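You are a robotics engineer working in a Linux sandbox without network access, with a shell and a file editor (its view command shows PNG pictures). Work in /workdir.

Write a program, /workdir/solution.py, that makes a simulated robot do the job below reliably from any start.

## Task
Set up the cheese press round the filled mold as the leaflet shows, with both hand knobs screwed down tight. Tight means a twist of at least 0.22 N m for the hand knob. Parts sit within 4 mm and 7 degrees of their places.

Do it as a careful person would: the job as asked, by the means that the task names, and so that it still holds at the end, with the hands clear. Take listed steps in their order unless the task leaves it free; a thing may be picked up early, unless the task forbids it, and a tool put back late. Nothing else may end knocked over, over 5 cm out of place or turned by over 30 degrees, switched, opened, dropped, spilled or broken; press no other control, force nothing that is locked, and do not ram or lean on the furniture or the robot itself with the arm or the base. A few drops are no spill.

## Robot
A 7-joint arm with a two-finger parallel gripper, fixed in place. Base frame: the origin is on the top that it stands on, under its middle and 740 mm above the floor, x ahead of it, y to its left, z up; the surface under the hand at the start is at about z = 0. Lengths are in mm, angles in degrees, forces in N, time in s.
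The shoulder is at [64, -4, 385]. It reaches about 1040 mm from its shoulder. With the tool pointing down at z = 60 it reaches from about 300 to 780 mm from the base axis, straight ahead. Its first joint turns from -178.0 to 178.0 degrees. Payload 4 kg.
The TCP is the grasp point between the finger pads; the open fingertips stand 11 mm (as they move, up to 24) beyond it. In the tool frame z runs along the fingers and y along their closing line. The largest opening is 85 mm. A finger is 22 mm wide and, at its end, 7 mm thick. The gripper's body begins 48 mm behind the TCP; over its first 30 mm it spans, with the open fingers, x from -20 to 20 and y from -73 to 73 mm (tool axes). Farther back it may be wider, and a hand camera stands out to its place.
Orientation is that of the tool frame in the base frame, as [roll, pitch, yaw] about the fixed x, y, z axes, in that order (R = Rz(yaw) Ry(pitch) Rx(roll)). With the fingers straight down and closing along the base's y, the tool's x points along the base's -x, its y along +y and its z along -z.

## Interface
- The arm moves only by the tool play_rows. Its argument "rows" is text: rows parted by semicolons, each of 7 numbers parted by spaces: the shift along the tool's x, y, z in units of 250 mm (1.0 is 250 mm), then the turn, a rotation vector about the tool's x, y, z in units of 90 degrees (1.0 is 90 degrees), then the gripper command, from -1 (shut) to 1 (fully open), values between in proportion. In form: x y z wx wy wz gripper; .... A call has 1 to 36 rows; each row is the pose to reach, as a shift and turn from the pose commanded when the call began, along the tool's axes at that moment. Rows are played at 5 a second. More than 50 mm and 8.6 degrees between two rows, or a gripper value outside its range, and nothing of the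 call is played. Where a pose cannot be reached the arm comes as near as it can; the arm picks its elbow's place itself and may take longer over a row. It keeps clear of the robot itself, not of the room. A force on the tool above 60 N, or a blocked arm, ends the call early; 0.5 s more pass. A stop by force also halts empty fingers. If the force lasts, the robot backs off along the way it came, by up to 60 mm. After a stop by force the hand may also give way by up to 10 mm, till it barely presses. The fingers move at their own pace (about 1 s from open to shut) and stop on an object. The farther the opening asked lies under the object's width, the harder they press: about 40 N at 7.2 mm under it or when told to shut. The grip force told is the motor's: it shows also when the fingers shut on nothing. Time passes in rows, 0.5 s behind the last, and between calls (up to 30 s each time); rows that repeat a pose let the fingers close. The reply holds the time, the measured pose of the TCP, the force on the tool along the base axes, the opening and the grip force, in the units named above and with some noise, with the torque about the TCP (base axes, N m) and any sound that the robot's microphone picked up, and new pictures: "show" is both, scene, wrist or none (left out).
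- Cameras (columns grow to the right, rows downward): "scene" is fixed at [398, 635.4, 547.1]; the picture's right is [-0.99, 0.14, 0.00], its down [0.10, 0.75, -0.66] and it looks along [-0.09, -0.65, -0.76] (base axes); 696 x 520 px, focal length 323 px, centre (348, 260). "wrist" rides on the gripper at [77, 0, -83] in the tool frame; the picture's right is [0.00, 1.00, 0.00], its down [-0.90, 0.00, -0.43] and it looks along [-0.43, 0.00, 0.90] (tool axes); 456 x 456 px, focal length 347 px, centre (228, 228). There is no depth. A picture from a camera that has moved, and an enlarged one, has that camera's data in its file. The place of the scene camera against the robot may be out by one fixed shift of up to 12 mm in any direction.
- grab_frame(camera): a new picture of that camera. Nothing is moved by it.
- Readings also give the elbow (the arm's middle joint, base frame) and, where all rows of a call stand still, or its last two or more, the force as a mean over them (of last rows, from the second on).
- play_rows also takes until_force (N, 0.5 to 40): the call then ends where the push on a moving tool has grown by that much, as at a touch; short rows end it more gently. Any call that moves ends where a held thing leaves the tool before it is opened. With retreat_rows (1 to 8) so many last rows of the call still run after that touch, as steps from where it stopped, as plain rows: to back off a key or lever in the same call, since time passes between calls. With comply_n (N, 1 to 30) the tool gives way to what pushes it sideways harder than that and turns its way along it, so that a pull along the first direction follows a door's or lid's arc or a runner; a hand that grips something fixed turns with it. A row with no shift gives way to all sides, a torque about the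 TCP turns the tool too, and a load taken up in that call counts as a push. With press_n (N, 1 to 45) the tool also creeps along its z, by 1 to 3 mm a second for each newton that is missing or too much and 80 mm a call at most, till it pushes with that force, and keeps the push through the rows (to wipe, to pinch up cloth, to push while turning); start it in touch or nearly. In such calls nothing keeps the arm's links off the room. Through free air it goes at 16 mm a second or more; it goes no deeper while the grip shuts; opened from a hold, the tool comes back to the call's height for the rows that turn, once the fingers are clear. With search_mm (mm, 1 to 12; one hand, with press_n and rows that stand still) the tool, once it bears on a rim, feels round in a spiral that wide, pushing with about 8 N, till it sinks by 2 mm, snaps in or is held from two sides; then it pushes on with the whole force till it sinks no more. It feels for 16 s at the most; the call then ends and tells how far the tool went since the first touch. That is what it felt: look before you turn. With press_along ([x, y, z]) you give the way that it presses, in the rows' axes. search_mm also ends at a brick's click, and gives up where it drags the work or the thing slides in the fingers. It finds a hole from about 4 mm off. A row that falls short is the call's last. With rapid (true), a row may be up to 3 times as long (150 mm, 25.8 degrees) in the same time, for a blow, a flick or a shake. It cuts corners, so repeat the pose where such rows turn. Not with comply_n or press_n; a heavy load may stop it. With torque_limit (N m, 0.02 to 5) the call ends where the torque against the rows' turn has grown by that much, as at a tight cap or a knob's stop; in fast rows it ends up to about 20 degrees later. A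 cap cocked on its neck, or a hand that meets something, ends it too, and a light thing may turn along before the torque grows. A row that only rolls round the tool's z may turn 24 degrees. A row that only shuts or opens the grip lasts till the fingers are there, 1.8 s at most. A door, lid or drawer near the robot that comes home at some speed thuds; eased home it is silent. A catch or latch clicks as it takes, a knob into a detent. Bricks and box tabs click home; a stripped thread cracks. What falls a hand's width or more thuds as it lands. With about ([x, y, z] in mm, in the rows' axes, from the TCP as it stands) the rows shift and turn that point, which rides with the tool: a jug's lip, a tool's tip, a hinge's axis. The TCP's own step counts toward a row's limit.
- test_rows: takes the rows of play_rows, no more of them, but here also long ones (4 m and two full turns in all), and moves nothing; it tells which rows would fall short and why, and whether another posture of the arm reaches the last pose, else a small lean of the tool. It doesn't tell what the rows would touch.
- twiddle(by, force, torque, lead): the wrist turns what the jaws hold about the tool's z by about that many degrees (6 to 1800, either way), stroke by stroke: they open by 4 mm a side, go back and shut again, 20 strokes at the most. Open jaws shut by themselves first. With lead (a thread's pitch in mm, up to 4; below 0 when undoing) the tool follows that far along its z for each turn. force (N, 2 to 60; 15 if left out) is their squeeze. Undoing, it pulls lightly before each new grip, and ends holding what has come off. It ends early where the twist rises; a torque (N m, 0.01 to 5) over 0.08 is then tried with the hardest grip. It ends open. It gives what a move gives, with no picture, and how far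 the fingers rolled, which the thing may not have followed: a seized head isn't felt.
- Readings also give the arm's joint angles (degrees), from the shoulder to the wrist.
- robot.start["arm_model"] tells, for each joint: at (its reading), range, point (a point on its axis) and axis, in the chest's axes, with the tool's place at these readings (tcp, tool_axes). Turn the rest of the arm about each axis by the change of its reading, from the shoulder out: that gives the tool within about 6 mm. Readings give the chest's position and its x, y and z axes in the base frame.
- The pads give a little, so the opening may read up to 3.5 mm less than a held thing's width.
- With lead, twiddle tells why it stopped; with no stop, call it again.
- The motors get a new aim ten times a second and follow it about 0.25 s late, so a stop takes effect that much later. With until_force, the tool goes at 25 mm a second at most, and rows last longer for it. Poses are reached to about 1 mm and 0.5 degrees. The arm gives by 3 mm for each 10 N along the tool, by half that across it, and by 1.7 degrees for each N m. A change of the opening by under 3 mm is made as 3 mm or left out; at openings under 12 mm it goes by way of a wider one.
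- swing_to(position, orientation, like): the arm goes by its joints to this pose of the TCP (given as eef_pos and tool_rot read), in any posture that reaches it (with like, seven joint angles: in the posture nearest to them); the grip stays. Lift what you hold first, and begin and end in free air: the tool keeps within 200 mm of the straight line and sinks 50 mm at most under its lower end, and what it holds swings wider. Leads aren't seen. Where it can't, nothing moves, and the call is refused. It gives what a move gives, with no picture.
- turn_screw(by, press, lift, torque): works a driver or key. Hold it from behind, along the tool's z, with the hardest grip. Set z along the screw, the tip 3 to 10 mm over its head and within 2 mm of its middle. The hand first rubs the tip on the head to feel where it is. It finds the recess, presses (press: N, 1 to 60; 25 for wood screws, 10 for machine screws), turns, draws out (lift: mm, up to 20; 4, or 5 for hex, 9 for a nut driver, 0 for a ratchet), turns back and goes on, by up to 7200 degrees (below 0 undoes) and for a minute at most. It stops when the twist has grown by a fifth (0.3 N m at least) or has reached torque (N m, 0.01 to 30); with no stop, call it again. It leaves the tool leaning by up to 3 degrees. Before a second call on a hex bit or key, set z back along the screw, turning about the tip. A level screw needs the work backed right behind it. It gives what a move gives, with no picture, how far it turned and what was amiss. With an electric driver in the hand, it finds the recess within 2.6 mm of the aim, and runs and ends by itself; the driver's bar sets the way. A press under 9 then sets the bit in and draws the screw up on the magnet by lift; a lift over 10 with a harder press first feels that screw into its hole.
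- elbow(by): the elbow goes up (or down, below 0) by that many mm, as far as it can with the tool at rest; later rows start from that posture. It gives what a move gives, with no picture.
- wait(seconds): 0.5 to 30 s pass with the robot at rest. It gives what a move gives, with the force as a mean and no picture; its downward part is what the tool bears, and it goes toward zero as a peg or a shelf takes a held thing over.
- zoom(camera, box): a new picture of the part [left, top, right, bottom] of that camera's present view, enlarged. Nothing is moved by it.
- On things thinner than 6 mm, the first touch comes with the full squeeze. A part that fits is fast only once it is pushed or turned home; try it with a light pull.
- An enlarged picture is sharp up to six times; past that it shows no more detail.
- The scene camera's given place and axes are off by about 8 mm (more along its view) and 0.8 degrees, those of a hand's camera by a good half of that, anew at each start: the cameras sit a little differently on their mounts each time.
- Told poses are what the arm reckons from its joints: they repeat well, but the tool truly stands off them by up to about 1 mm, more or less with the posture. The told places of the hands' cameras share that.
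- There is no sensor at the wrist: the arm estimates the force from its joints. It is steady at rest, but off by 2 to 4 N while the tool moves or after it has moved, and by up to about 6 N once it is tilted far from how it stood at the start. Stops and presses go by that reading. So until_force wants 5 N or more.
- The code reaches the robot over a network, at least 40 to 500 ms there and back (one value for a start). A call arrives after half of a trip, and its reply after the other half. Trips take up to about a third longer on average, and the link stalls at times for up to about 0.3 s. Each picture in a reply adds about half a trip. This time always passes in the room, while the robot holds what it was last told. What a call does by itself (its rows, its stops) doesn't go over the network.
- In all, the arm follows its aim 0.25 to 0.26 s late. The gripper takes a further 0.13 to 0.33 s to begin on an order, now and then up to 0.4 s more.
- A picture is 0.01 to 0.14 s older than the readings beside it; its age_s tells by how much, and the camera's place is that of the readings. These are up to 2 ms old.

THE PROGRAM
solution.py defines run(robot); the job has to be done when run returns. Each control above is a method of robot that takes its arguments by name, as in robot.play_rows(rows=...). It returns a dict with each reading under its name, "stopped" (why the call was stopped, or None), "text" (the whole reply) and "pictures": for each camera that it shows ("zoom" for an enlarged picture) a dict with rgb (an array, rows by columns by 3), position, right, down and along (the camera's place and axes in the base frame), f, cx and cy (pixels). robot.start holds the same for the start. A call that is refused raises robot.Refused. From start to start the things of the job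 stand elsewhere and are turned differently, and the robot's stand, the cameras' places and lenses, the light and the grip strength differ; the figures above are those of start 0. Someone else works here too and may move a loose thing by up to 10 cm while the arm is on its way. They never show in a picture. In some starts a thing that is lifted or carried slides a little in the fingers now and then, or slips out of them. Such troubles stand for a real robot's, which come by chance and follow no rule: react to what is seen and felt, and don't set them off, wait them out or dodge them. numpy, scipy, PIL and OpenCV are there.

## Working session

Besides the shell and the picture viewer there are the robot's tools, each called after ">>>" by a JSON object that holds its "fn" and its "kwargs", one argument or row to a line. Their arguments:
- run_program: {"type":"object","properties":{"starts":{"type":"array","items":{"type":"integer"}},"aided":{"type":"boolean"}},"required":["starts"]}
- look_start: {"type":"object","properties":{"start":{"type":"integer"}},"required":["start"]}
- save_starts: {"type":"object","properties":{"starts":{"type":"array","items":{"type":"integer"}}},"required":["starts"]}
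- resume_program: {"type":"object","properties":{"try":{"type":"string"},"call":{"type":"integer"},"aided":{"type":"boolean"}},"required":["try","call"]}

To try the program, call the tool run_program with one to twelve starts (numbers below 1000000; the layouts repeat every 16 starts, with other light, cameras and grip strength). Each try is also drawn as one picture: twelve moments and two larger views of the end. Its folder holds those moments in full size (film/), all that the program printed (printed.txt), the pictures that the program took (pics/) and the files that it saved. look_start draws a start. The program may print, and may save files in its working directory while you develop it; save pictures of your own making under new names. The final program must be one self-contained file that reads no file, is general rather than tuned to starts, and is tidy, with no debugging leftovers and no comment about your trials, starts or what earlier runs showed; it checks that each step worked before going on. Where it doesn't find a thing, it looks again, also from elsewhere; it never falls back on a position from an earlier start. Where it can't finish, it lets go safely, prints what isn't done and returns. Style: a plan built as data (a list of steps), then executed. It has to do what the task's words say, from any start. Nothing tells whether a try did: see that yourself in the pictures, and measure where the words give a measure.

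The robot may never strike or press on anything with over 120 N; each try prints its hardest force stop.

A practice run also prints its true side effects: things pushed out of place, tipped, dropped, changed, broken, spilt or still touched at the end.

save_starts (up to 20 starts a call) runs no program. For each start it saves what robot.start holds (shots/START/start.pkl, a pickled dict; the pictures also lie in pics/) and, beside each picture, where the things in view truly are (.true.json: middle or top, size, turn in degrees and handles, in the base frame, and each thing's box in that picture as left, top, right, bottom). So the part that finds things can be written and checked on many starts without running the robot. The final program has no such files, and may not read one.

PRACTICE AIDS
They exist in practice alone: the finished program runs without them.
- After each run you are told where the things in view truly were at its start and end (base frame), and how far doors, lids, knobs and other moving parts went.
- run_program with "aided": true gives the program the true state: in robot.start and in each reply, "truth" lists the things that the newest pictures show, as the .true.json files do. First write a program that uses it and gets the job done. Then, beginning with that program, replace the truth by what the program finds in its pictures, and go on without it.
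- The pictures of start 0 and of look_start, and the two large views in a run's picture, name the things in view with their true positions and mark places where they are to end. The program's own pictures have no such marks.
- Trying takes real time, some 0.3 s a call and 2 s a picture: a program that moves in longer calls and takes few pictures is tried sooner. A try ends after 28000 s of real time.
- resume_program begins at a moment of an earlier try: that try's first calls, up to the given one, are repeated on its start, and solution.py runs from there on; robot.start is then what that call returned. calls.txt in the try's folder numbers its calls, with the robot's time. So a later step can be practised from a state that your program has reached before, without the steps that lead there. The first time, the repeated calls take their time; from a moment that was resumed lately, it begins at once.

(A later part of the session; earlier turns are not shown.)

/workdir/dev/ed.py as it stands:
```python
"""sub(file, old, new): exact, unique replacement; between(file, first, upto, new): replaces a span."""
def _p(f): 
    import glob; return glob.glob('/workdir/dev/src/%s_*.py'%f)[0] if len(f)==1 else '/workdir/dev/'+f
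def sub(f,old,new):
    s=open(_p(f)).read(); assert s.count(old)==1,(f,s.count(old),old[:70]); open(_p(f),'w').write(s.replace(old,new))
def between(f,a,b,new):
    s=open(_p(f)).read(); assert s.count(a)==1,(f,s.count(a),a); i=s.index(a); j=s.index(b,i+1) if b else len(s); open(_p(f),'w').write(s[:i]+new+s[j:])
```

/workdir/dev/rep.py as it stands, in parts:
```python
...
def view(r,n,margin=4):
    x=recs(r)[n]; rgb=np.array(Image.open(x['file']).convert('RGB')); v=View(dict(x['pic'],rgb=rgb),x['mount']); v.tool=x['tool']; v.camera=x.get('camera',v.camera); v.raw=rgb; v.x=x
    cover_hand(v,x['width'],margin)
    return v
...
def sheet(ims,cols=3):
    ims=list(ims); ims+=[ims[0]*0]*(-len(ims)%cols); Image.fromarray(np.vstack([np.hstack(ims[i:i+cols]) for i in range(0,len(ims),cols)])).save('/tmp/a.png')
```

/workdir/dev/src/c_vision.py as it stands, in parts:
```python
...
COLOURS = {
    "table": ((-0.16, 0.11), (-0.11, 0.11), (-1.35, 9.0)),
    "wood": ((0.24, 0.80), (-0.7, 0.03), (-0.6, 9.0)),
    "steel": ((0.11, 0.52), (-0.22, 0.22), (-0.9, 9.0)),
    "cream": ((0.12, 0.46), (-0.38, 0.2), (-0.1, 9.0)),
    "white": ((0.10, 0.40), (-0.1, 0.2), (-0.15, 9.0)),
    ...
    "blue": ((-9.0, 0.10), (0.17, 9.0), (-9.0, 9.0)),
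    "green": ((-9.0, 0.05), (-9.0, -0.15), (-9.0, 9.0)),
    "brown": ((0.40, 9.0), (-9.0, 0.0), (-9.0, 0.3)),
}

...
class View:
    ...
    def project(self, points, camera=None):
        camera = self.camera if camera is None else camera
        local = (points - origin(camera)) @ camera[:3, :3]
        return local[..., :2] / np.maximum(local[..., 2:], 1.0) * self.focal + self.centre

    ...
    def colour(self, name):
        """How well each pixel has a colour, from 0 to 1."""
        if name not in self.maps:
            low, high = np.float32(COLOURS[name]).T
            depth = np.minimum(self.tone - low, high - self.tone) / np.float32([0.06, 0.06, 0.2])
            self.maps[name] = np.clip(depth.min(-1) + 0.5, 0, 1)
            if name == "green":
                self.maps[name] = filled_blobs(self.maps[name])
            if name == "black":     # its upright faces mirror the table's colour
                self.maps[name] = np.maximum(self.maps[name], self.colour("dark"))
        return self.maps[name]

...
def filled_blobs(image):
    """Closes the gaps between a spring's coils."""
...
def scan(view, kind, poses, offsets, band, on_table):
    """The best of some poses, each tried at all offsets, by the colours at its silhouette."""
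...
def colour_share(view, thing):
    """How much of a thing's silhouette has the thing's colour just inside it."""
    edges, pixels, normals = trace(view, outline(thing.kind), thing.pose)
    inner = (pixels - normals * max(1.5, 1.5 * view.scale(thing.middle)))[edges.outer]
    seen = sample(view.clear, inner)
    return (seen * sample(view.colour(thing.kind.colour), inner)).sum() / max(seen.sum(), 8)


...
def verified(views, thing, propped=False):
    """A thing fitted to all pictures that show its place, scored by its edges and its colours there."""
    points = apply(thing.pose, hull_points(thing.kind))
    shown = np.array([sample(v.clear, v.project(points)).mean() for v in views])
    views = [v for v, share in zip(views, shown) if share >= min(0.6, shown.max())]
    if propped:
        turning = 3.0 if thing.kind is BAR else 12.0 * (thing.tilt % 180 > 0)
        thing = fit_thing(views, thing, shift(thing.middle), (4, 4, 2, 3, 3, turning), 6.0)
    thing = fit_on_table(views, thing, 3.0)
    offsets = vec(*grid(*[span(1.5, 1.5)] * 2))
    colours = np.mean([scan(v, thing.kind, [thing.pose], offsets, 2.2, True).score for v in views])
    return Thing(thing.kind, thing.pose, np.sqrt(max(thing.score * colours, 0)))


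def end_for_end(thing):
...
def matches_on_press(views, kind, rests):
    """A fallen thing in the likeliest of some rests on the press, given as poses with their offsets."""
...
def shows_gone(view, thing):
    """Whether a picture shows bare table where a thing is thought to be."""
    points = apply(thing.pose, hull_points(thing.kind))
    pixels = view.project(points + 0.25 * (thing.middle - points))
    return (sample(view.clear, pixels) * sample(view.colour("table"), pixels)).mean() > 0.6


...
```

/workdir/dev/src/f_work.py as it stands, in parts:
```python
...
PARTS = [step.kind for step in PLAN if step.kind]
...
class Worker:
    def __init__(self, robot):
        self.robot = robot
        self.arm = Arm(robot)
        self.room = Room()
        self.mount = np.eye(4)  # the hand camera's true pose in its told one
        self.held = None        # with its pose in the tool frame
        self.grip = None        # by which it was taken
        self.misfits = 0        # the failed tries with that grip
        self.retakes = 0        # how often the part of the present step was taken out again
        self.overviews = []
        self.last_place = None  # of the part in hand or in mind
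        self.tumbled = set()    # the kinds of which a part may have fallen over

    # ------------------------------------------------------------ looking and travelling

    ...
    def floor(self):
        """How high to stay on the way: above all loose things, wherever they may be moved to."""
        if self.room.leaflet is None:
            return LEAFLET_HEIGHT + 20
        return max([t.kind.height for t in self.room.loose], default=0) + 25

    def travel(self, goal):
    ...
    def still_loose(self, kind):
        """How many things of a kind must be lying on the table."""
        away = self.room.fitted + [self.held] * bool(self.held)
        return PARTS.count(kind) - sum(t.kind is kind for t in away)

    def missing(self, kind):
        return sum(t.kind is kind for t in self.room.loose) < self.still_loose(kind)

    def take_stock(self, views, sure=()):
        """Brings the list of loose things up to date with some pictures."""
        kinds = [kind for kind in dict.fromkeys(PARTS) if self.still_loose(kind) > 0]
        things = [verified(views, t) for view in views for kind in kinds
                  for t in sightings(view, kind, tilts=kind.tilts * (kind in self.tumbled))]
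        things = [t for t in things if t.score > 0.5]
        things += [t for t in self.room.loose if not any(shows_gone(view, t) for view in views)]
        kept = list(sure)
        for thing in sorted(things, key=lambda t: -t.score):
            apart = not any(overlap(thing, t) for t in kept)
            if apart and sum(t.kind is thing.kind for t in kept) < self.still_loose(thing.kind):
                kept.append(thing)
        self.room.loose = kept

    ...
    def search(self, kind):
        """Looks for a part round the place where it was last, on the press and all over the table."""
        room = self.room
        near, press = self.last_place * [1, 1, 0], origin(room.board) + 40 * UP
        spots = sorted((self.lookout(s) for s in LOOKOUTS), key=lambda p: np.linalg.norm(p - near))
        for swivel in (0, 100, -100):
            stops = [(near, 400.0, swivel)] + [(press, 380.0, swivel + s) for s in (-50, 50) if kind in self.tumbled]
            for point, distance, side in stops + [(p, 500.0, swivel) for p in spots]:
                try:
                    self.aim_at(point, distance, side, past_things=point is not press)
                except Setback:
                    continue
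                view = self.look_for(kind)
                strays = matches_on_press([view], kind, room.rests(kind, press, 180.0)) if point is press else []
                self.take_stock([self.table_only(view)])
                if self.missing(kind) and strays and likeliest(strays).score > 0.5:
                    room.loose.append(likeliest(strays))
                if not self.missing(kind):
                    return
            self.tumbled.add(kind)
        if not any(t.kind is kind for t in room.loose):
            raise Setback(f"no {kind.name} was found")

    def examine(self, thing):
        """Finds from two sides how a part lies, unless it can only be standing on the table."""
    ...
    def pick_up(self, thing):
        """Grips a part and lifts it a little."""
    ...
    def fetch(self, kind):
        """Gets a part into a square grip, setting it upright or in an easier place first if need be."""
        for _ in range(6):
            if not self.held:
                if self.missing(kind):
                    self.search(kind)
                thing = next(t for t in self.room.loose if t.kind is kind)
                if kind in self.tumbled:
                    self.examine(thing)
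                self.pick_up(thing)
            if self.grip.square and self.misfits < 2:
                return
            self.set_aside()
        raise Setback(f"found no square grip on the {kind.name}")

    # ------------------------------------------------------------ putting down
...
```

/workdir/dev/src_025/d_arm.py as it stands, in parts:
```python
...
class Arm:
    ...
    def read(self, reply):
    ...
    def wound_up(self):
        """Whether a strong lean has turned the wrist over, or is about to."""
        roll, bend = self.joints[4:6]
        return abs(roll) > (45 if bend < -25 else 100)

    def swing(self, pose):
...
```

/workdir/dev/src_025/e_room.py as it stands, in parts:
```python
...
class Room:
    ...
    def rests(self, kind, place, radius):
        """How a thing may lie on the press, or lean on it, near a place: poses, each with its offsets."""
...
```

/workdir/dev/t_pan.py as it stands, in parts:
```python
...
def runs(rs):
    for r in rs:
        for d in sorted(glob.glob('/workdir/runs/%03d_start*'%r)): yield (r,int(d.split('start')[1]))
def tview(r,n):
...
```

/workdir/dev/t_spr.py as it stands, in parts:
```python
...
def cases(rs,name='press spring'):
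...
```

View /tmp/a.png

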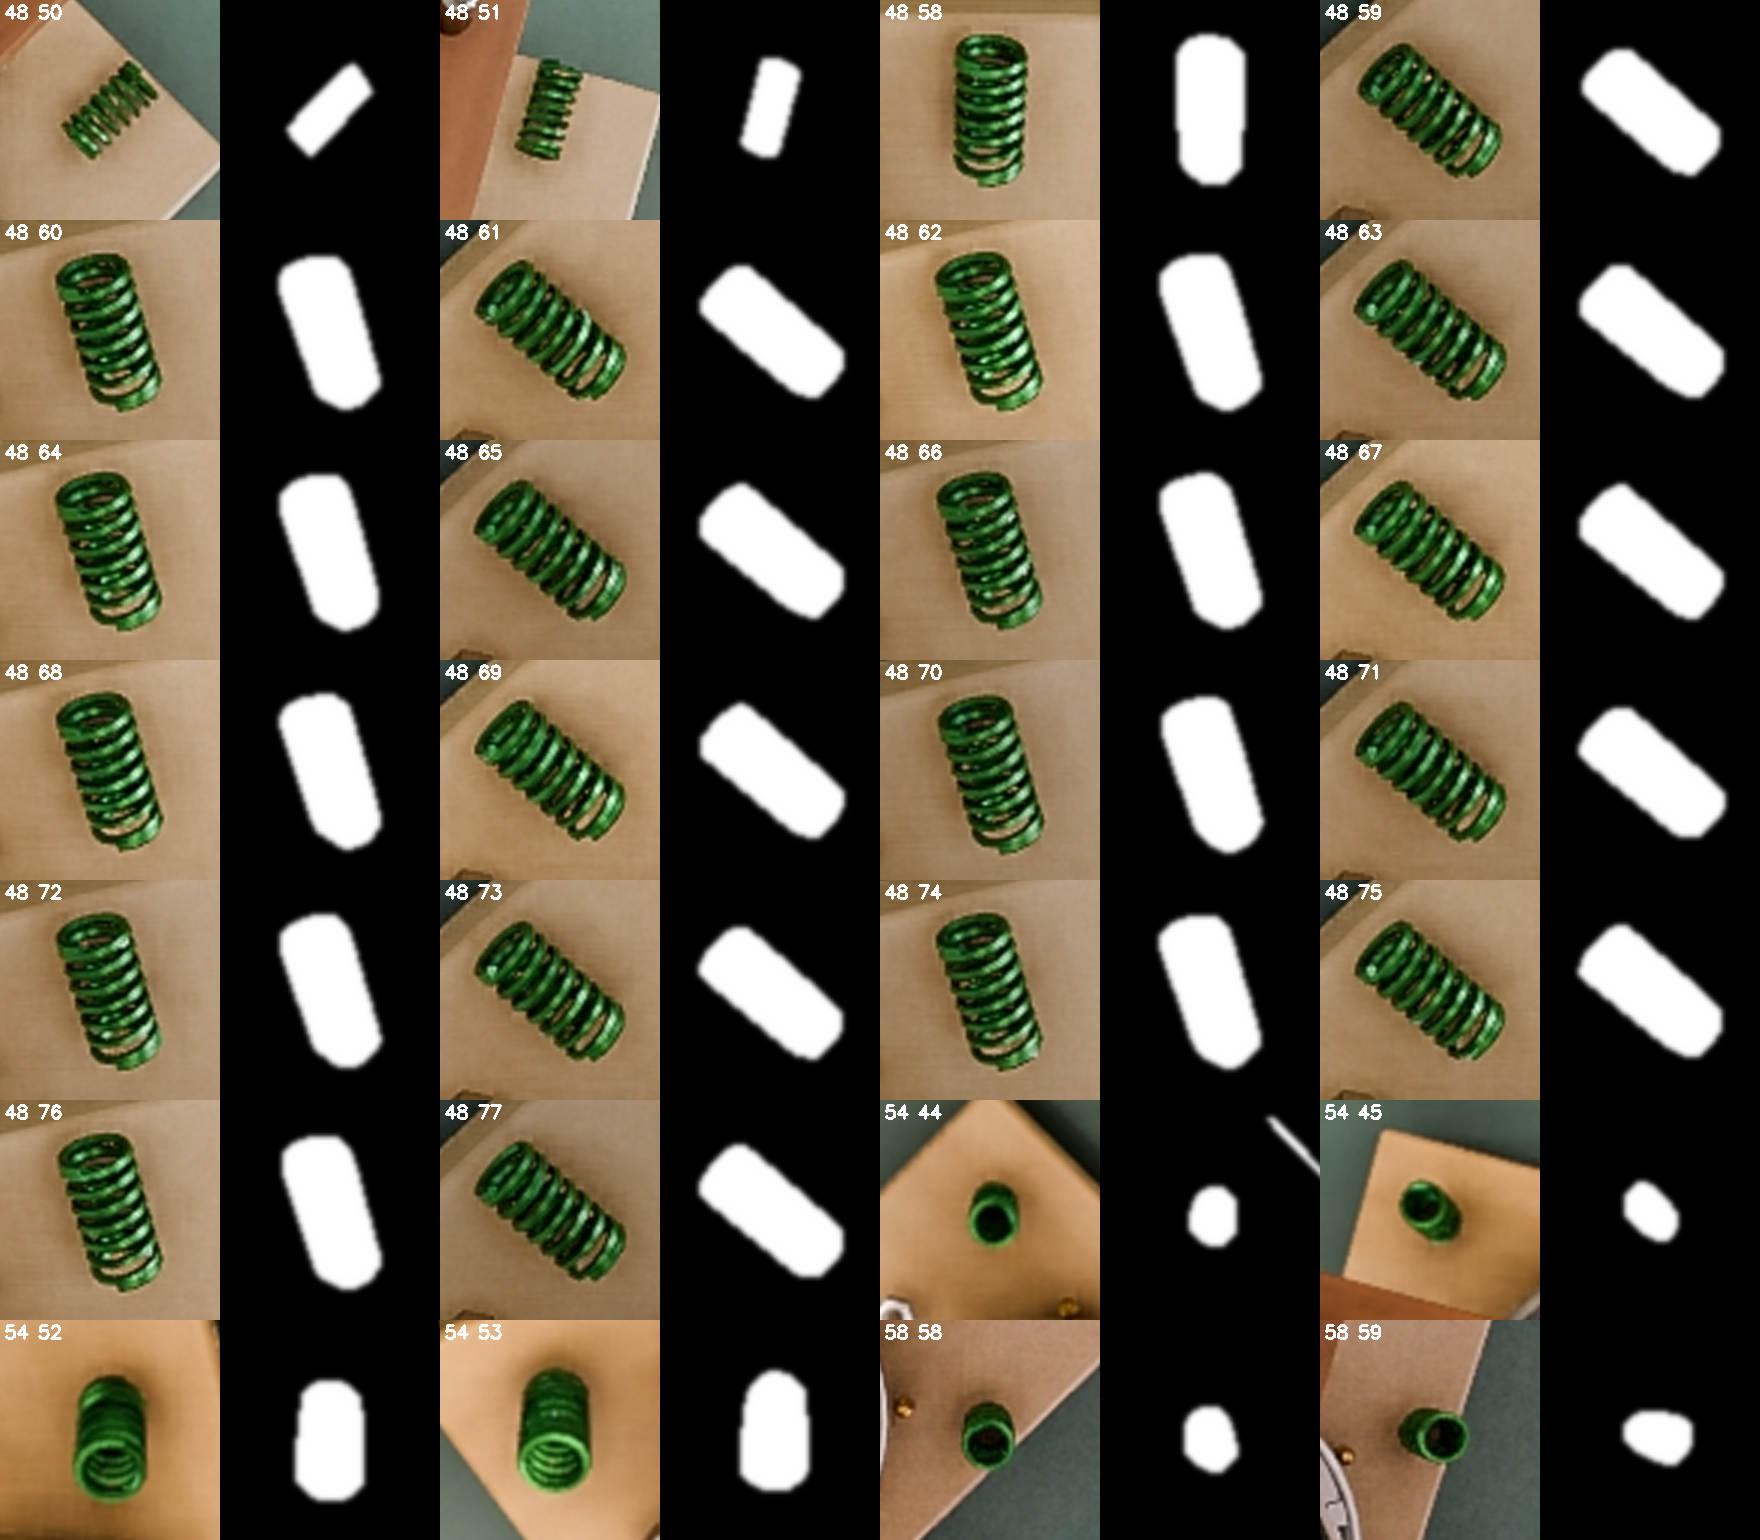

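```bash
cd /workdir/dev; cat > /tmp/t.py <<'E'
exec(open('/workdir/dev/t_spr.py').read().split("if __name__=='__main__':\n    ims")[0])
ims=[]
for r,n,t,loc in cases([20,24]):
    if (r[1],n) not in ((122,50),(122,52),(122,59),(122,61),(54,44),(48,50)): continue
    row=[]
    for lim in (0.05,0.15,0.25):
        COLOURS['green']=((-9,lim),(-9,-.15),(-9,9)); v=view(r,n); u=v.project(np.array([t['centre']]))[0]
        k=3; M=np.float32([[k,0,110-k*u[0]],[0,k,110-k*u[1]]])
        a=cv2.warpAffine(v.raw,M,(220,220),flags=cv2.INTER_CUBIC); b=cv2.warpAffine(np.uint8(255*v.colour('green')),M,(220,220))
        a[cv2.morphologyEx(np.uint8(b>127),cv2.MORPH_GRADIENT,np.ones((2,2)))>0]=(255,0,255); row.append(a)
    ims.append(np.hstack(row)); print(r,n,v.tone[int(u[1]),int(u[0])-14:int(u[0])+15:2,:2].T)
sheet(ims,2)
E
python3 /tmp/t.py
```

```text
(20, 48) 50 [[ 0.43  0.4   0.29 -0.2  -0.37 -0.45 -0.06 -0.08 -0.13  0.11  0.06  0.02  0.29  0.33  0.34]
 [-0.31 -0.37 -0.66 -1.33 -0.83 -1.01 -0.78 -0.7  -0.79 -0.61 -0.62 -0.76 -0.32 -0.19 -0.14]]
(20, 54) 44 [[ 0.46  0.47  0.48  0.45  0.2  -0.25 -0.44 -0.63 -0.84 -1.02 -0.64 -0.45  0.24  0.5   0.52]
 [-0.3  -0.32 -0.35 -0.35 -0.62 -0.64 -0.81 -1.03 -1.16 -1.07 -0.62 -0.83 -0.83 -0.47 -0.47]]
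(24, 122) 50 [[ 0.01 -0.11 -0.28 -0.31 -0.43 -0.54 -0.61 -0.58 -0.59 -0.63 -0.81 -0.64 -0.7  -0.49 -0.53]
 [-0.91 -0.68 -0.85 -1.25 -0.99 -1.37 -1.17 -1.14 -1.37 -1.09 -1.69 -1.31 -1.3  -0.73 -1.01]]
(24, 122) 52 [[ 0.44  0.44  0.36  0.   -0.34 -0.34 -0.19 -0.01 -0.04 -0.15 -0.02  0.32  0.48  0.53  0.53]
 [-0.27 -0.3  -0.42 -0.81 -1.16 -1.27 -1.09 -1.05 -1.12 -1.03 -1.13 -0.99 -0.67 -0.63 -0.58]]
(24, 122) 59 [[-0.2  -0.27 -0.6  -1.02 -0.5  -0.69 -0.73 -0.61 -0.52 -0.64 -0.82 -0.55 -0.46 -0.21 -0.14]
 [-0.82 -0.75 -1.   -1.46 -0.76 -1.3  -1.26 -1.1  -0.76 -0.8  -1.2  -0.84 -1.13 -0.84 -1.34]]
(24, 122) 61 [[ 0.46  0.45  0.4   0.16 -0.21 -0.34 -0.36 -0.18 -0.01 -0.01  0.08  0.33  0.48  0.52  0.53]
 [-0.28 -0.3  -0.37 -0.71 -1.16 -1.13 -0.93 -0.93 -1.02 -0.93 -0.87 -0.72 -0.73 -0.66 -0.58]]
```

View /tmp/a.png

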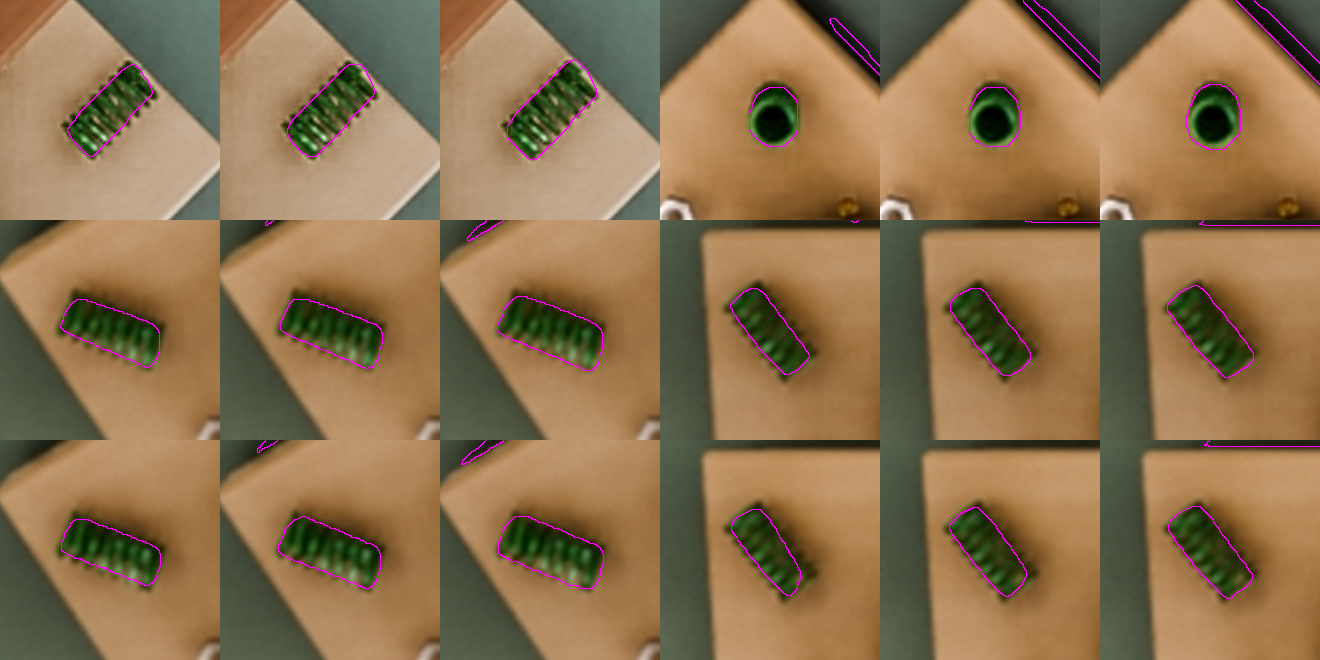

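```bash
cd /workdir/runs/024_start120; grep -v calib notes.log | grep -n -v '   test' | sed -n 8,45p | cut -c1-230; grep -v test_rows calls.log | awk '{print}' | sed -n '/^1[0-9][0-9] /p' | tail -25 | cut -c1-250; grep '   test' notes.log | cut -d']' -f2- | sed 's/[0-9.]\+/N/g' | sort | uniq -c | sort -rn | head -5
```

```text
8:[110 c53 p17] in hand whey pan 1.0 [ 0. -0. -0.] [ 0.  0. -0.]
9:[110 c53 p17] press 0.7 [-0.    0.07 -0.  ] [ 0.  0. -0.]
10:[113 c55 p17] lined up [-0.1   0.03 -0.05] [-0.1 -1.7 -0.1]
11:[116 c56 p17] lowered 33.16 [-0.1   0.43] [-1.  -0.5  2.3]
12:[120 c59 p18] press 0.94 [-0.54  0.48  0.07] [ 0.    0.   -0.09]
13:[120 c59 p18] placed 0.98 1.0 [ 0.17 -0.98  0.12] [ 0.98 -0.75  0.12] 0.19
14:[120 c59 p18] STEP filled mold in the pan
15:[124 c62 p19] measured filled mold 0.84 [-0.28  0.03 -0.06]
16:[130 c65 p20] before closing True 1.0 0.67 [-0.03 -0.13  0.27]
17:[133 c67 p20] gripped filled mold 5.1 True 0.0
18:[143 c72 p20] SETBACK the way was cut short
19:[145 c73 p20] LOST filled mold [377.38  62.18  83.13]
20:[153 c80 p22] rests [(0, 0, 34, 0.29), (0, 0, 34, 0.27), (0, 0, 29, 0.1), (0, 0, 21, 0.08), (0, 0, 1, 0.05)]
21:[158 c83 p23] rests [(0, 0, 37, 0.4), (0, 0, 34, 0.36), (0, 0, 37, 0.36), (0, 0, 35, 0.34), (0, 0, 34, 0.33)]
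22:[219 c114 p33] rests [(0, 0, 36, 0.4), (0, 0, 37, 0.36), (0, 0, 33, 0.34), (0, 0, 34, 0.3), (0, 0, -1, 0.11)]
23:[225 c117 p34] rests [(0, 0, 41, 0.39), (0, 0, 33, 0.33), (0, 0, 33, 0.26), (0, 0, 33, 0.24), (0, 0, 33, 0.21)]
24:[286 c148 p44] rests [(0, 0, 34, 0.27), (0, 0, 51, 0.27), (0, 0, 35, 0.26), (0, 0, 33, 0.23), (0, 0, 31, 0.2)]
25:[291 c151 p45] rests [(0, 0, 33, 0.3), (0, 0, 32, 0.27), (0, 0, 21, 0.1), (0, 0, 29, 0.09), (0, 0, 1, 0.05)]
26:[342 c176 p53] SETBACK no filled mold was found
27:[353 c183 p55] rests [(0, 0, 33, 0.31), (0, 0, 33, 0.28), (0, 0, 28, 0.09), (0, 0, 20, 0.08), (0, 0, 1, 0.05)]
28:[359 c186 p56] rests [(0, 0, 36, 0.4), (0, 0, 37, 0.37), (0, 0, 33, 0.34), (0, 0, -1, 0.13), (0, 0, -2, 0.12)]
30:[378 c195 p58]    ! ["out of reach, approached as far as the arm can: row 10 (row 10: the arm would meet the robot's body; short by 11.0 mm and 1.0 degr"]
31:[378 c195 p58] SETBACK the way was cut short
92:[384 c258 p59] SETBACK found no way there
153:[384 c318 p59] SETBACK found no way there
175:[460 c351 p63] rests [(0, 0, 36, 0.37), (0, 0, 37, 0.34), (0, 0, 35, 0.34), (0, 0, 50, 0.18), (0, 0, 0, 0.11)]
176:[465 c354 p64] rests [(0, 0, 40, 0.4), (0, 0, 32, 0.33), (0, 0, 31, 0.32), (0, 0, 33, 0.28), (0, 0, 32, 0.2)]
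257:[494 c446 p68] SETBACK found no way there
318:[494 c506 p68] SETBACK found no way there
319:[542 c508 p68] SETBACK the way was cut short
367:[542 c555 p68] SETBACK found no way there
368:[571 c561 p70] rests [(0, 0, 50, 0.26), (0, 0, 33, 0.25), (0, 0, 34, 0.21), (0, 0, 36, 0.21), (0, 0, 32, 0.2)]
369:[576 c564 p71] rests [(0, 0, 34, 0.27), (0, 0, 30, 0.26), (0, 0, 21, 0.09), (0, 0, 28, 0.09), (0, 0, 1, 0.05)]
430:[588 c630 p73] SETBACK found no way there
491:[612 c693 p74] SETBACK found no way there
552:[612 c753 p74] SETBACK found no way there
560:[671 c766 p76] SETBACK no filled mold was found
561:[675 c768 p76] elbow raised [ -26.96 -106.87   42.31] [-16.43 -81.93  22.06] [-173.2, -50.4, -141.4, 48.7, -4.4, 61.8, -45.7]
162 play_rows {'rows': 23} 314.0 [649.5, -144.4, 391.4] [-179.8, -14.8, -104.9] [0.3, -0.1, 0.7] [0.13, 0.13, 0.05] 18.9 0.1 [-7.5, 45.2, -2.9, 43.2, 16.7, 93.7, -98.6] []
163 grab_frame {'camera': 'wrist'} None None None None None None None None ['taken']
165 play_rows {'rows': 10} 318.0 [569.8, -399.3, 392.5] [-179.9, -24.7, -119.9] [0.7, -0.7, 0.6] [0.2, 0.08, 0.15] 18.9 0.1 [-25.6, 51.1, 4.0, 34.3, 21.7, 95.0, -89.9] []
166 grab_frame {'camera': 'wrist'} None None None None None None None None ['taken']
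168 play_rows {'rows': 35} 327.5 [-16.1, 291.6, 379.1] [-179.7, -5.1, 29.4] [1.3, -0.7, 0.2] [0.27, 0.25, 0.15] 18.9 0.0 [38.0, 7.9, -77.7, 110.1, 13.7, 68.2, -91.3] []
169 play_rows {'rows': 2} 328.6 [-18.8, 289.4, 379.4] [179.8, -4.8, 29.9] [1.7, -1.0, 0.2] [0.25, 0.38, 0.27] 18.9 0.0 [39.1, 8.3, -77.5, 109.9, 13.9, 68.8, -91.7] []
170 grab_frame {'camera': 'wrist'} None None None None None None None None ['taken']
172 play_rows {'rows': 13} 333.0 [197.7, 584.4, 391.3] [179.6, -24.8, -14.7] [-0.9, 0.3, -0.8] [0.02, -0.1, 0.09] 18.9 0.0 [77.0, 50.5, -36.7, 42.9, 50.1, 103.3, -112.7] []
173 grab_frame {'camera': 'wrist'} None None None None None None None None ['taken']
175 play_rows {'rows': 35} 341.9 [790.4, -275.3, 392.1] [-179.9, -24.9, -30.2] [-0.3, -2.5, 0.7] [0.4, 0.04, 0.33] 18.9 0.0 [-26.8, 57.4, -39.0, 27.6, 41.2, 76.6, -20.9] []
176 grab_frame {'camera': 'wrist'} None None None None None None None None ['taken']
177 wait {'seconds': 1.0} 344.4 [790.3, -275.6, 392.4] [-179.8, -25.0, -30.2] [-0.3, -2.7, 0.9] [0.43, 0.06, 0.35] 18.9 0.0 [-26.9, 57.3, -39.0, 27.8, 41.2, 76.5, -20.9] ['mean force: [-0.43, -2.57, 0.83]']
179 play_rows {'rows': 19} 349.4 [397.3, 66.1, 292.9] [179.7, -14.9, 15.0] [-0.5, -0.9, 0.1] [0.22, 0.02, 0.18] 18.9 0.0 [-51.5, 15.8, -72.3, 126.6, 27.9, 36.4, -24.1] []
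180 grab_frame {'camera': 'wrist'} None None None None None None None None ['taken']
182 play_rows {'rows': 10} 353.1 [391.4, 53.1, 313.3] [179.9, -14.9, -29.8] [-0.5, -0.6, -0.7] [0.24, -0.06, 0.12] 18.9 0.0 [-29.6, 8.8, -54.0, 122.3, 26.7, 46.6, -70.8] []
183 grab_frame {'camera': 'wrist'} None None None None None None None None ['taken']
185 play_rows {'rows': 16} 359.4 [385.8, 76.9, 313.4] [-180.0, -14.8, 60.0] [-0.6, -1.1, 0.9] [0.17, -0.03, 0.07] 18.9 0.0 [-62.7, 30.6, -89.3, 120.9, 29.4, 49.3, 19.2] []
186 grab_frame {'camera': 'wrist'} None None None None None None None None ['taken']
188 play_rows {'rows': 17} 366.1 [255.1, -114.8, 392.0] [179.9, -15.0, -30.2] [-0.6, -0.2, 1.1] [0.28, 0.04, 0.11] 18.9 0.0 [-148.7, 29.2, -143.2, 126.6, 26.1, 65.6, -34.8] []
189 grab_frame {'camera': 'wrist'} None None None None None None None None ['taken']
191 play_rows {'rows': 18} 371.5 [593.3, 265.9, 390.4] [179.9, -14.9, 29.9] [-0.6, -0.4, 0.2] [0.18, -0.02, 0.19] 18.9 0.0 [-131.9, -35.4, -133.5, 70.5, -31.5, 70.5, 26.6] []
192 grab_frame {'camera': 'wrist'} None None None None None None None None ['taken']
195 play_rows {'rows': 15} 378.3 [284.0, 372.0, 390.9] [179.7, -14.8, 63.7] [0.0, -1.4, -0.1] [0.31, 0.03, 0.09] 18.9 0.1 [-80.5, -68.4, -50.6, 101.2, -73.1, 117.3, 74.5] ["out of reach, approached as far as the arm can: row 10 (row 10: the arm would
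197 play_rows {'rows': 21} 383.7 [697.9, -117.7, 387.7] [-179.5, -14.8, -15.1] [-0.7, 0.0, 0.7] [0.06, -0.02, 0.19] 18.9 0.0 [-163.9, -60.8, -84.0, 56.7, -75.7, 97.5, 29.2] []
198 grab_frame {'camera': 'wrist'} None None None None None None None None ['taken']
   2005     test (row N: the arm would meet the robot's body; short by N mm and N degrees; another posture of the arm reaches the last pose)
    980     test (row N: joint N at its end (N is at the shoulder); short by N mm and N degrees; another posture of the arm reaches the last 
    662     test (row N: joint N at its end (N is at the shoulder); short by N mm and N degrees; another posture of the arm reaches the last p
    290     test (row N: joint N, N at its end (N is at the shoulder); short by N mm and N degrees; another posture of the arm reaches the las
    124     test (row N: joint N, N at its end (N is at the shoulder); short by N mm and N degrees; another posture of the arm reaches the la
```

```bash
cd /workdir/runs; cat > /tmp/t.py <<'E'
import glob,re,numpy as np
for d in sorted(glob.glob('/workdir/runs/02[1-4]_*/calls.log')):
    J=[]
    for l in open(d):
        m=re.search(r'\[((?:-?[\d.]+, ){6}-?[\d.]+)\]',l)
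        if m: J.append(eval(m.group(1)))
    if not J: continue
    J=np.array(J); k=np.argmax(abs(J[:,2])); n=open(d.replace('calls','notes')).read()
    print(d[14:26],J[k].round().astype(int).tolist(),'end',int(J[-1,2]),'n>60',(abs(J[:,2])>60).sum(),'tests',n.count('   test'),end=' | \n')
E
python3 /tmp/t.py
```

```text
021_start80/ [84, 24, 36, 100, -15, 62, -111] end -16 n>60 0 tests 0 | 
021_start81/ [91, 40, 73, 96, -40, 74, -176] end -25 n>60 2 tests 0 | 
021_start82/ [84, 32, 89, 116, -35, 68, -161] end -8 n>60 7 tests 0 | 
021_start83/ [51, 45, 108, 121, -44, 80, -164] end 38 n>60 30 tests 0 | 
021_start84/ [-57, 50, -77, 81, 24, 79, 76] end 0 n>60 2 tests 0 | 
021_start85/ [54, 38, 102, 121, -39, 73, -160] end 32 n>60 19 tests 0 | 
021_start86/ [89, 32, 76, 108, -34, 68, -171] end -11 n>60 10 tests 0 | 
021_start87/ [92, 38, 97, 117, -40, 73, -175] end 30 n>60 8 tests 0 | 
021_start88/ [92, 7, 73, 124, -8, 54, -93] end 15 n>60 5 tests 0 | 
021_start89/ [106, 54, 112, 119, -48, 89, -173] end -4 n>60 18 tests 0 | 
021_start90/ [28, 17, 67, 116, -19, 59, -89] end 1 n>60 7 tests 0 | 
021_start91/ [7, 40, 70, 95, -39, 74, -169] end -3 n>60 4 tests 0 | 
022_start100 [20, 41, 52, 79, -32, 76, -156] end -17 n>60 0 tests 0 | 
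022_start101 [52, 42, 104, 121, -42, 76, -157] end 29 n>60 25 tests 0 | 
022_start102 [84, 25, 64, 108, -26, 63, -147] end -13 n>60 2 tests 0 | 
022_start103 [90, 27, 85, 117, -30, 64, -159] end 5 n>60 11 tests 0 | 
022_start92/ [85, 35, 92, 116, -38, 70, -153] end 5 n>60 4 tests 0 | 
022_start93/ [-16, 49, -51, 60, 11, 87, 95] end -16 n>60 0 tests 0 | 
022_start94/ [97, 36, 76, 104, -37, 70, -175] end -14 n>60 4 tests 0 | 
022_start95/ [85, 33, 89, 116, -36, 68, -161] end -12 n>60 8 tests 0 | 
022_start96/ [28, 28, -39, 103, 20, 56, 44] end -12 n>60 0 tests 0 | 
022_start97/ [91, 40, 74, 96, -40, 75, -175] end -13 n>60 5 tests 0 | 
022_start98/ [-43, 56, -108, 111, 34, 74, 48] end 7 n>60 9 tests 0 | 
022_start99/ [54, 39, 102, 121, -40, 73, -160] end 34 n>60 20 tests 0 | 
023_start104 [54, 39, 87, 109, -41, 74, -164] end 5 n>60 19 tests 0 | 
023_start105 [95, 78, 118, 124, -62, 106, -12] end 24 n>60 8 tests 2 | 
023_start106 [38, 31, 90, 117, -34, 68, -152] end 11 n>60 15 tests 0 | 
023_start107 [9, 43, 76, 94, -43, 77, -171] end -2 n>60 8 tests 0 | 
023_start108 [85, 31, 88, 116, -34, 67, -155] end 1 n>60 8 tests 0 | 
023_start109 [58, 39, 71, 96, -38, 73, -175] end -7 n>60 2 tests 0 | 
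023_start110 [76, 28, 37, 110, -22, 48, -99] end -12 n>60 0 tests 0 | 
023_start111 [84, 33, 89, 116, -36, 68, -160] end -2 n>60 7 tests 0 | 
023_start114 [83, 24, 79, 116, -27, 62, -139] end -15 n>60 3 tests 0 | 
023_start116 [-58, 52, -81, 82, 28, 80, 72] end -13 n>60 3 tests 0 | 
023_start118 [90, 33, 78, 108, -35, 68, -164] end -14 n>60 2 tests 0 | 
023_start134 [77, 21, 52, 108, -19, 60, -156] end -3 n>60 0 tests 0 | 
024_start112 [97, 39, 55, 78, -6, 78, -92] end -16 n>60 0 tests 0 | 
024_start113 [40, 76, -93, 115, -104, -91, 175] end 11 n>60 11 tests 82 | 
024_start115 [-80, 25, -78, 124, -150, -55, 141] end 14 n>60 14 tests 0 | 
024_start117 [-4, 23, 50, 82, -20, 68, 10] end 9 n>60 0 tests 0 | 
024_start119 [54, 21, 58, 117, -23, 53, -29] end 7 n>60 0 tests 0 | 
024_start120 [-104, 0, -168, 111, -4, 53, 13] end -137 n>60 204 tests 4131 | 
024_start121 [74, 49, 110, 104, -45, 95, -171] end 110 n>60 10 tests 0 | 
024_start122 [22, 16, 64, 118, -8, 43, -30] end 34 n>60 1 tests 0 | 
024_start123 [-69, 44, -48, 68, 6, 79, 89] end -7 n>60 0 tests 0 | 
024_start124 [83, 49, 114, 107, -44, 96, -168] end 114 n>60 8 tests 0 | 
024_start125 [-18, 50, -56, 60, 15, 88, 93] end -24 n>60 0 tests 0 | 
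024_start126 [8, 32, -55, 105, 30, 59, 30] end 3 n>60 0 tests 0 | 
```

```bash
cd /workdir/dev; sed -n 30,50p t_pr.py; OMP_NUM_THREADS=1 timeout 570 python3 t_pr.py 20 24 > /tmp/pr0.txt; wc -l /tmp/pr0.txt
```

```text
            if m and kind and c<3 and m.group(1)!=last:
                n=int(m.group(1)); c+=1; last=m.group(1); J.append((r,[n-1,n] if 'examine' in R[n]['by'] else [n],kind.name))
    def job2(a): return job((a[0],a[1],KINDS[a[2]]))
    for o in Pool(2).map(job2,J):
        if o: print(o)
0 /tmp/pr0.txtTraceback (most recent call last):
  File "/workdir/dev/t_pr.py", line 24, in <module>
    L=open(rundir(r)+'/notes.log').read().split('\n'); R=recs(r); kind=None; c=0; last=None
                                                         ~~~~^^^
  File "<string>", line 12, in recs
FileNotFoundError: [Errno 2] No such file or directory: '/workdir/runs/024_start112/rec.pkl'
```

```bash
cd /workdir/dev; sed -i "s|        for d in sorted(glob.glob('/workdir/runs/%03d_start\*'%r)): yield (r,int(d.split('start')\[1\]))|        for d in sorted(glob.glob('/workdir/runs/%03d_start*/rec.pkl'%r)): yield (r,int(d[:-8].split('start')[1]))|" t_pan.py; sed -n 2,4p t_pan.py; OMP_NUM_THREADS=1 timeout 570 python3 t_pr.py 20 24 > /tmp/pr0.txt; wc -l /tmp/pr0.txt
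```

```text
def runs(rs):
    for r in rs:
        for d in sorted(glob.glob('/workdir/runs/%03d_start*/rec.pkl'%r)): yield (r,int(d[:-8].split('start')[1]))
44 /tmp/pr0.txt
```

```bash
cd /workdir/dev; python3 - <<'E'
from ed import *
sub('c','''    "green": ((-9.0, 0.05), (-9.0, -0.15), (-9.0, 9.0)),
''','''    "green": ((-9.0, 0.05), (-9.0, -0.15), (-9.0, 9.0)),
    "olive": ((-9.0, 0.33), (-9.0, -0.65), (-9.0, 9.0)),
''')
sub('c','''            if name == "green":
                self.maps[name] = filled_blobs(self.maps[name])
''','''            if name == "green":     # wood shows between the coils
                self.maps[name] = filled_blobs(np.maximum(self.maps[name], self.colour("olive")))
''')
sub('c','''    colours = np.mean([scan(v, thing.kind, [thing.pose], offsets, 2.2, True).score for v in views])
''','''    colours = np.mean([scan(v, thing.kind, [thing.pose], offsets, 2.2, True).score for v in views])
    if propped:                 # what is round it may have its own colour
        colours = max(colours, 0.6 * thing.score * np.mean([colour_share(v, thing) for v in views]))
''')
sub('d','''        """Whether a strong lean has turned the wrist over, or is about to."""
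        roll, bend = self.joints[4:6]
        return abs(roll) > (45 if bend < -25 else 100)
''','''        """Whether the shoulder or the wrist has turned over, or is about to."""
        twist, _, roll, bend = self.joints[2:6]
        return abs(twist) > 125 or abs(roll) > (45 if bend < -25 else 100)
''')
sub('f','''        self.tumbled = set()    # the kinds of which a part may have fallen over
''','''        self.tumbled = set()    # the kinds of which a part may have fallen over
        self.in_vain = []       # the places where it went for a part since it last got one
''')
sub('f','''        return max([t.kind.height for t in self.room.loose], default=0) + 25
''','''        return max([kind.height for kind in PARTS if self.still_loose(kind) > 0], default=0) + 25
''')
sub('f','''        things += [t for t in self.room.loose if not any(shows_gone(view, t) for view in views)]
        kept = list(sure)
        for thing in sorted(things, key=lambda t: -t.score):
''','''        things += [t for t in self.room.loose if not any(shows_gone(view, t) for view in views)]
        things = [t for t in things if sum(np.linalg.norm(t.middle - p) < 25 for p in self.in_vain) < 3]
        kept = list(sure)
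        for thing in sorted(things, key=lambda t: -t.score):
''')
sub('f','''                strays = matches_on_press([view], kind, room.rests(kind, press, 180.0)) if point is press else []
''','''                on_press = kind in self.tumbled and distance < 450
                strays = matches_on_press([view], kind, room.rests(kind, press, 180.0)) if on_press else []
''')
sub('f','''            self.tumbled.add(kind)
        if not any(t.kind is kind for t in room.loose):''','''            self.tumbled.add(kind)
            self.in_vain = []
        if not any(t.kind is kind for t in room.loose):''')
sub('f','''            if not self.held:
                if self.missing(kind):
                    self.search(kind)
                thing = next(t for t in self.room.loose if t.kind is kind)
                if kind in self.tumbled:
                    self.examine(thing)
                self.pick_up(thing)
''','''            if not self.held:
                if self.in_vain:
                    self.take_stock([])
                if self.missing(kind):
                    self.search(kind)
                thing = next(t for t in self.room.loose if t.kind is kind)
                self.in_vain.append(thing.middle)
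                if kind in self.tumbled:
                    self.examine(thing)
                self.pick_up(thing)
                self.in_vain = []
''')
E
OMP_NUM_THREADS=1 timeout 570 python3 t_pr.py 20 24 > /tmp/pr1.txt; paste -d'\n' /tmp/pr0.txt /tmp/pr1.txt | cut -c1-150 | head -0; python3 - <<'E'
a={l.split(']')[0]:l.strip() for l in open('/tmp/pr0.txt')}; b={l.split(']')[0]:l.strip() for l in open('/tmp/pr1.txt')}
for k in dict.fromkeys([*a,*b]):
    x,y=a.get(k,'-'),b.get(k,'-'); print(x[:115],'=>',y.split('got')[-1] if 'got' in y and 'got' in x else y)
E
```

```text
(20, 48) [19, 20] ey pan true [-146.   99.   33.] t23 got err [-0.9 -0.4  1.1] t25 score 0.81 0s =>  err [-0.9 -0.4  1.1] t25 score 0.81 0s
(20, 48) [51] spring true [105. -44.  42.] t90 got err [3.5 1.8 5.4] t6 score 0.63 1s =>  err [ 0.  -0.3 -3. ] t92 score 0.70 1s
(20, 52) [27, 28]  block none true; 0.76 => (20, 52) [27, 28]  block none true; 0.76
(20, 52) [54] collar true [ 72. -70.  39.] t0 got err [-0.7  0.2 -3.1] t6 score 0.73 0s =>  err [-0.7  0.2 -3.1] t6 score 0.76 0s
(20, 52) [71] collar true [-59.  64.  39.] t0 got err [ 3.8 -6.3 18.9] t4 score 0.57 0s =>  err [ 3.8 -6.3 18.9] t4 score 0.57 0s
(20, 52) [72, 73] collar true [-59.  64.  39.] t0 got err [-0.3  0.3 -1.8] t1 score 0.72 1s =>  err [-0.3  0.3 -1.8] t1 score 0.72 1s
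(20, 53) [16] d mold true [167.  73.  57.] t25 got err [ 1.4  0.8 -0.3] t25 score 0.86 1s =>  err [ 1.4  0.8 -0.3] t25 score 0.86 1s
(20, 53) [17] d mold true [167.  73.  57.] t25 got err [ 0.9  0.6 -0.1] t25 score 0.82 1s =>  err [ 0.9  0.6 -0.1] t25 score 0.82 1s
(20, 53) [27] d mold true [167.  73.  57.] t25 got err [ 1.2  0.8 -0.3] t25 score 0.82 1s =>  err [ 1.2  0.8 -0.3] t25 score 0.82 1s
(20, 54) [13, 14] ey pan true [  69. -144.   26.] t16 got err [ 1.8 -1.1  1.9] t18 score 0.82 0s =>  err [ 1.8 -1.1  1.9] t18 score 0.82 0s
(20, 54) [45] spring true [-94.  58.  49.] t0 got err [-0.4 -0.5 -2.1] t7 score 0.70 1s =>  err [-3.9 -6.6 -2. ] t1 score 0.38 1s
(20, 54) [76] collar true [-84. -54.  38.] t180 got err [  25.3 -121.3   89.8] t98 score 0.47 0s =>  err [  25.3 -121.3   89.8] t98 score 0.47 0s
(20, 54) [77] collar true [-84. -54.  38.] t180 got err [ 114.9 -123.8   27.5] t90 score 0.35 0s =>  err [ 114.9 -123.8   27.5] t90 score 0.36 0s
(20, 54) [94] collar true [ 26.  35. 120.] t180 got err [ 0.9 -0.6  1.4] t3 score 0.76 0s =>  err [ 0.9 -0.6  1.4] t3 score 0.77 0s
(20, 54) [95, 96] collar true [ 26.  35. 120.] t180 got err [ 0.9 -1.2  0.3] t0 score 0.62 1s =>  err [ 0.9 -1.2  0.3] t0 score 0.68 1s
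(20, 54) [115, 116] d knob true [ 63. 135.  19.] t93 got err [ 0.9 -0.9  0.6] t90 score 0.81 2s =>  err [ 0.9 -0.9  0.6] t90 score 0.81 2s
(20, 55) [17] ey pan true [-96. -37.  93.] t67 got err [ -0.5  57.1 -57.8] t25 score 0.26 1s =>  err [ -0.5  57.1 -57.8] t25 score 0.26 1s
(20, 55) [18] ey pan true [-96. -37.  93.] t67 got err [ -3.3  61.5 -57.6] t25 score 0.23 1s =>  err [ -3.3  61.5 -57.6] t25 score 0.23 1s
(20, 55) [28] ey pan true [-96. -37.  93.] t67 got err [ -3.1  61.  -57.4] t25 score 0.22 1s =>  err [ -3.1  61.  -57.4] t25 score 0.22 1s
(20, 58) [13] ey pan true [-12. 110.  32.] t23 got err [0.7 0.8 0.4] t24 score 0.73 1s =>  err [0.7 0.8 0.4] t24 score 0.73 1s
(20, 58) [14, 15] ey pan true [-12. 110.  32.] t23 got err [0.1 0.7 3.1] t25 score 0.70 0s =>  err [0.1 0.7 3.1] t25 score 0.70 0s
(20, 58) [41, 42]  block true [-99. -58.  55.] t0 got err [-0.4  0.1  0.8] t0 score 0.58 0s =>  err [-0.4  0.1  0.8] t0 score 0.73 1s
(20, 58) [50, 51] re bar true [ 50. 103.  35.] t20 got err [-0.1  1.   0.3] t19 score 0.76 1s =>  err [0.1 0.9 0.3] t18 score 0.77 1s
(20, 58) [59] spring true [ 64. -72.  49.] t0 got err [-3.1  1.1 -1.7] t3 score 0.78 1s =>  err [-2.2  1.2 -0.7] t1 score 0.77 1s
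(20, 61) [23, 24] llower true [  10. -131.   34.] t23 got err [ 0.6 -0.2  0.4] t23 score 0.87 0s =>  err [ 0.6 -0.2  0.4] t23 score 0.87 1s
(20, 61) [25, 26] llower true [  10. -131.   34.] t23 got err [ 0.8 -0.4  0.4] t23 score 0.87 1s =>  err [ 0.8 -0.4  0.4] t23 score 0.87 1s
(20, 61) [28, 29] llower true [  10. -131.   34.] t23 got err [ 0.7 -0.4  0.3] t23 score 0.87 1s =>  err [ 0.7 -0.4  0.3] t23 score 0.87 1s
(20, 76) [13] ey pan true [-10.  33.  50.] t6 got err [ -2.2   1.4 -10.8] t2 score 0.62 1s =>  err [ -2.2   1.4 -10.8] t2 score 0.71 1s
(20, 76) [14, 15] ey pan true [-10.  33.  50.] t6 got err [-4.4  3.3 -9.4] t6 score 0.45 0s =>  err [-4.4  3.3 -9.4] t6 score 0.50 0s
(20, 76) [28, 29] llower true [  45. -142.   21.] t144 got err [ 0.2 15.5 13.6] t24 score 0.24 0s =>  err [ 0.2 15.5 13.6] t24 score 0.24 1s
(20, 76) [31] llower true [  45. -142.   21.] t144 got err [ 3.  10.   9.1] t16 score 0.30 1s =>  err [ 3.  10.   9.1] t16 score 0.30 1s
(20, 76) [32] llower true [  45. -142.   21.] t144 got err [ 1.4 10.6  8.9] t14 score 0.27 1s =>  err [ 1.4 10.6  8.9] t14 score 0.27 1s
(24, 115) [21] d mold true [-3.  6. 79.] t5 got err [-6.9 -7.5  7.7] t13 score 0.50 1s =>  err [-6.9 -7.5  7.7] t13 score 0.55 1s
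(24, 115) [22] d mold true [-3.  6. 79.] t5 got err [-8.4  1.1  3.5] t11 score 0.50 1s =>  err [-8.4  1.1  3.5] t11 score 0.58 1s
(24, 115) [32] d mold true [-3.  6. 79.] t5 got err [-2.6  2.5  2.7] t10 score 0.50 1s =>  err [-1.1  1.   2.1] t10 score 0.58 1s
(24, 115) [58, 59] llower true [155. -35.  36.] t28 got err [-1.2 -1.   0.5] t28 score 0.69 1s =>  err [-1.2 -1.   0.5] t28 score 0.69 1s
(24, 115) [62, 63] llower true [155. -35.  36.] t28 got err [-0.4 -1.   0.8] t28 score 0.71 1s =>  err [-0.4 -1.   0.8] t28 score 0.71 1s
(24, 115) [66, 67] llower true [155. -35.  36.] t28 got err [-0.5 -1.1  0.5] t28 score 0.69 1s =>  err [-0.5 -1.1  0.5] t28 score 0.69 1s
(24, 120) [22] d mold true [ 4. -0. 76.] t0 got err [ 5.7 19.  14.6] t25 score 0.29 1s =>  err [ 5.7 19.  14.6] t25 score 0.36 1s
(24, 120) [23] d mold true [ 4. -0. 76.] t0 got err [ 6.  -8.5 13.2] t17 score 0.40 1s =>  err [ 6.9 -6.1 11.5] t14 score 0.56 1s
(24, 120) [33] d mold true [ 4. -0. 76.] t0 got err [ 6.2 -9.3 13.4] t19 score 0.40 1s =>  err [-6.4 -7.4 10.5] t18 score 0.57 1s
(24, 121) [38, 39]  block true [ 173. -143.   25.] t90 got err [ 0.6  0.7 -1.1] t90 score 0.83 0s =>  err [ 0.6  0.7 -1.1] t90 score 0.83 0s
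(24, 121) [72, 73] spring none true; 0.88 => (24, 121) [72, 73] spring none true; 0.88
(24, 122) [51] spring true [-99.  51.  42.] t90 got err [-78.6  27.9  -2.7] t90 score 0.05 1s =>  err [-78.6  27.9  -2.7] t90 score 0.05 1s
```

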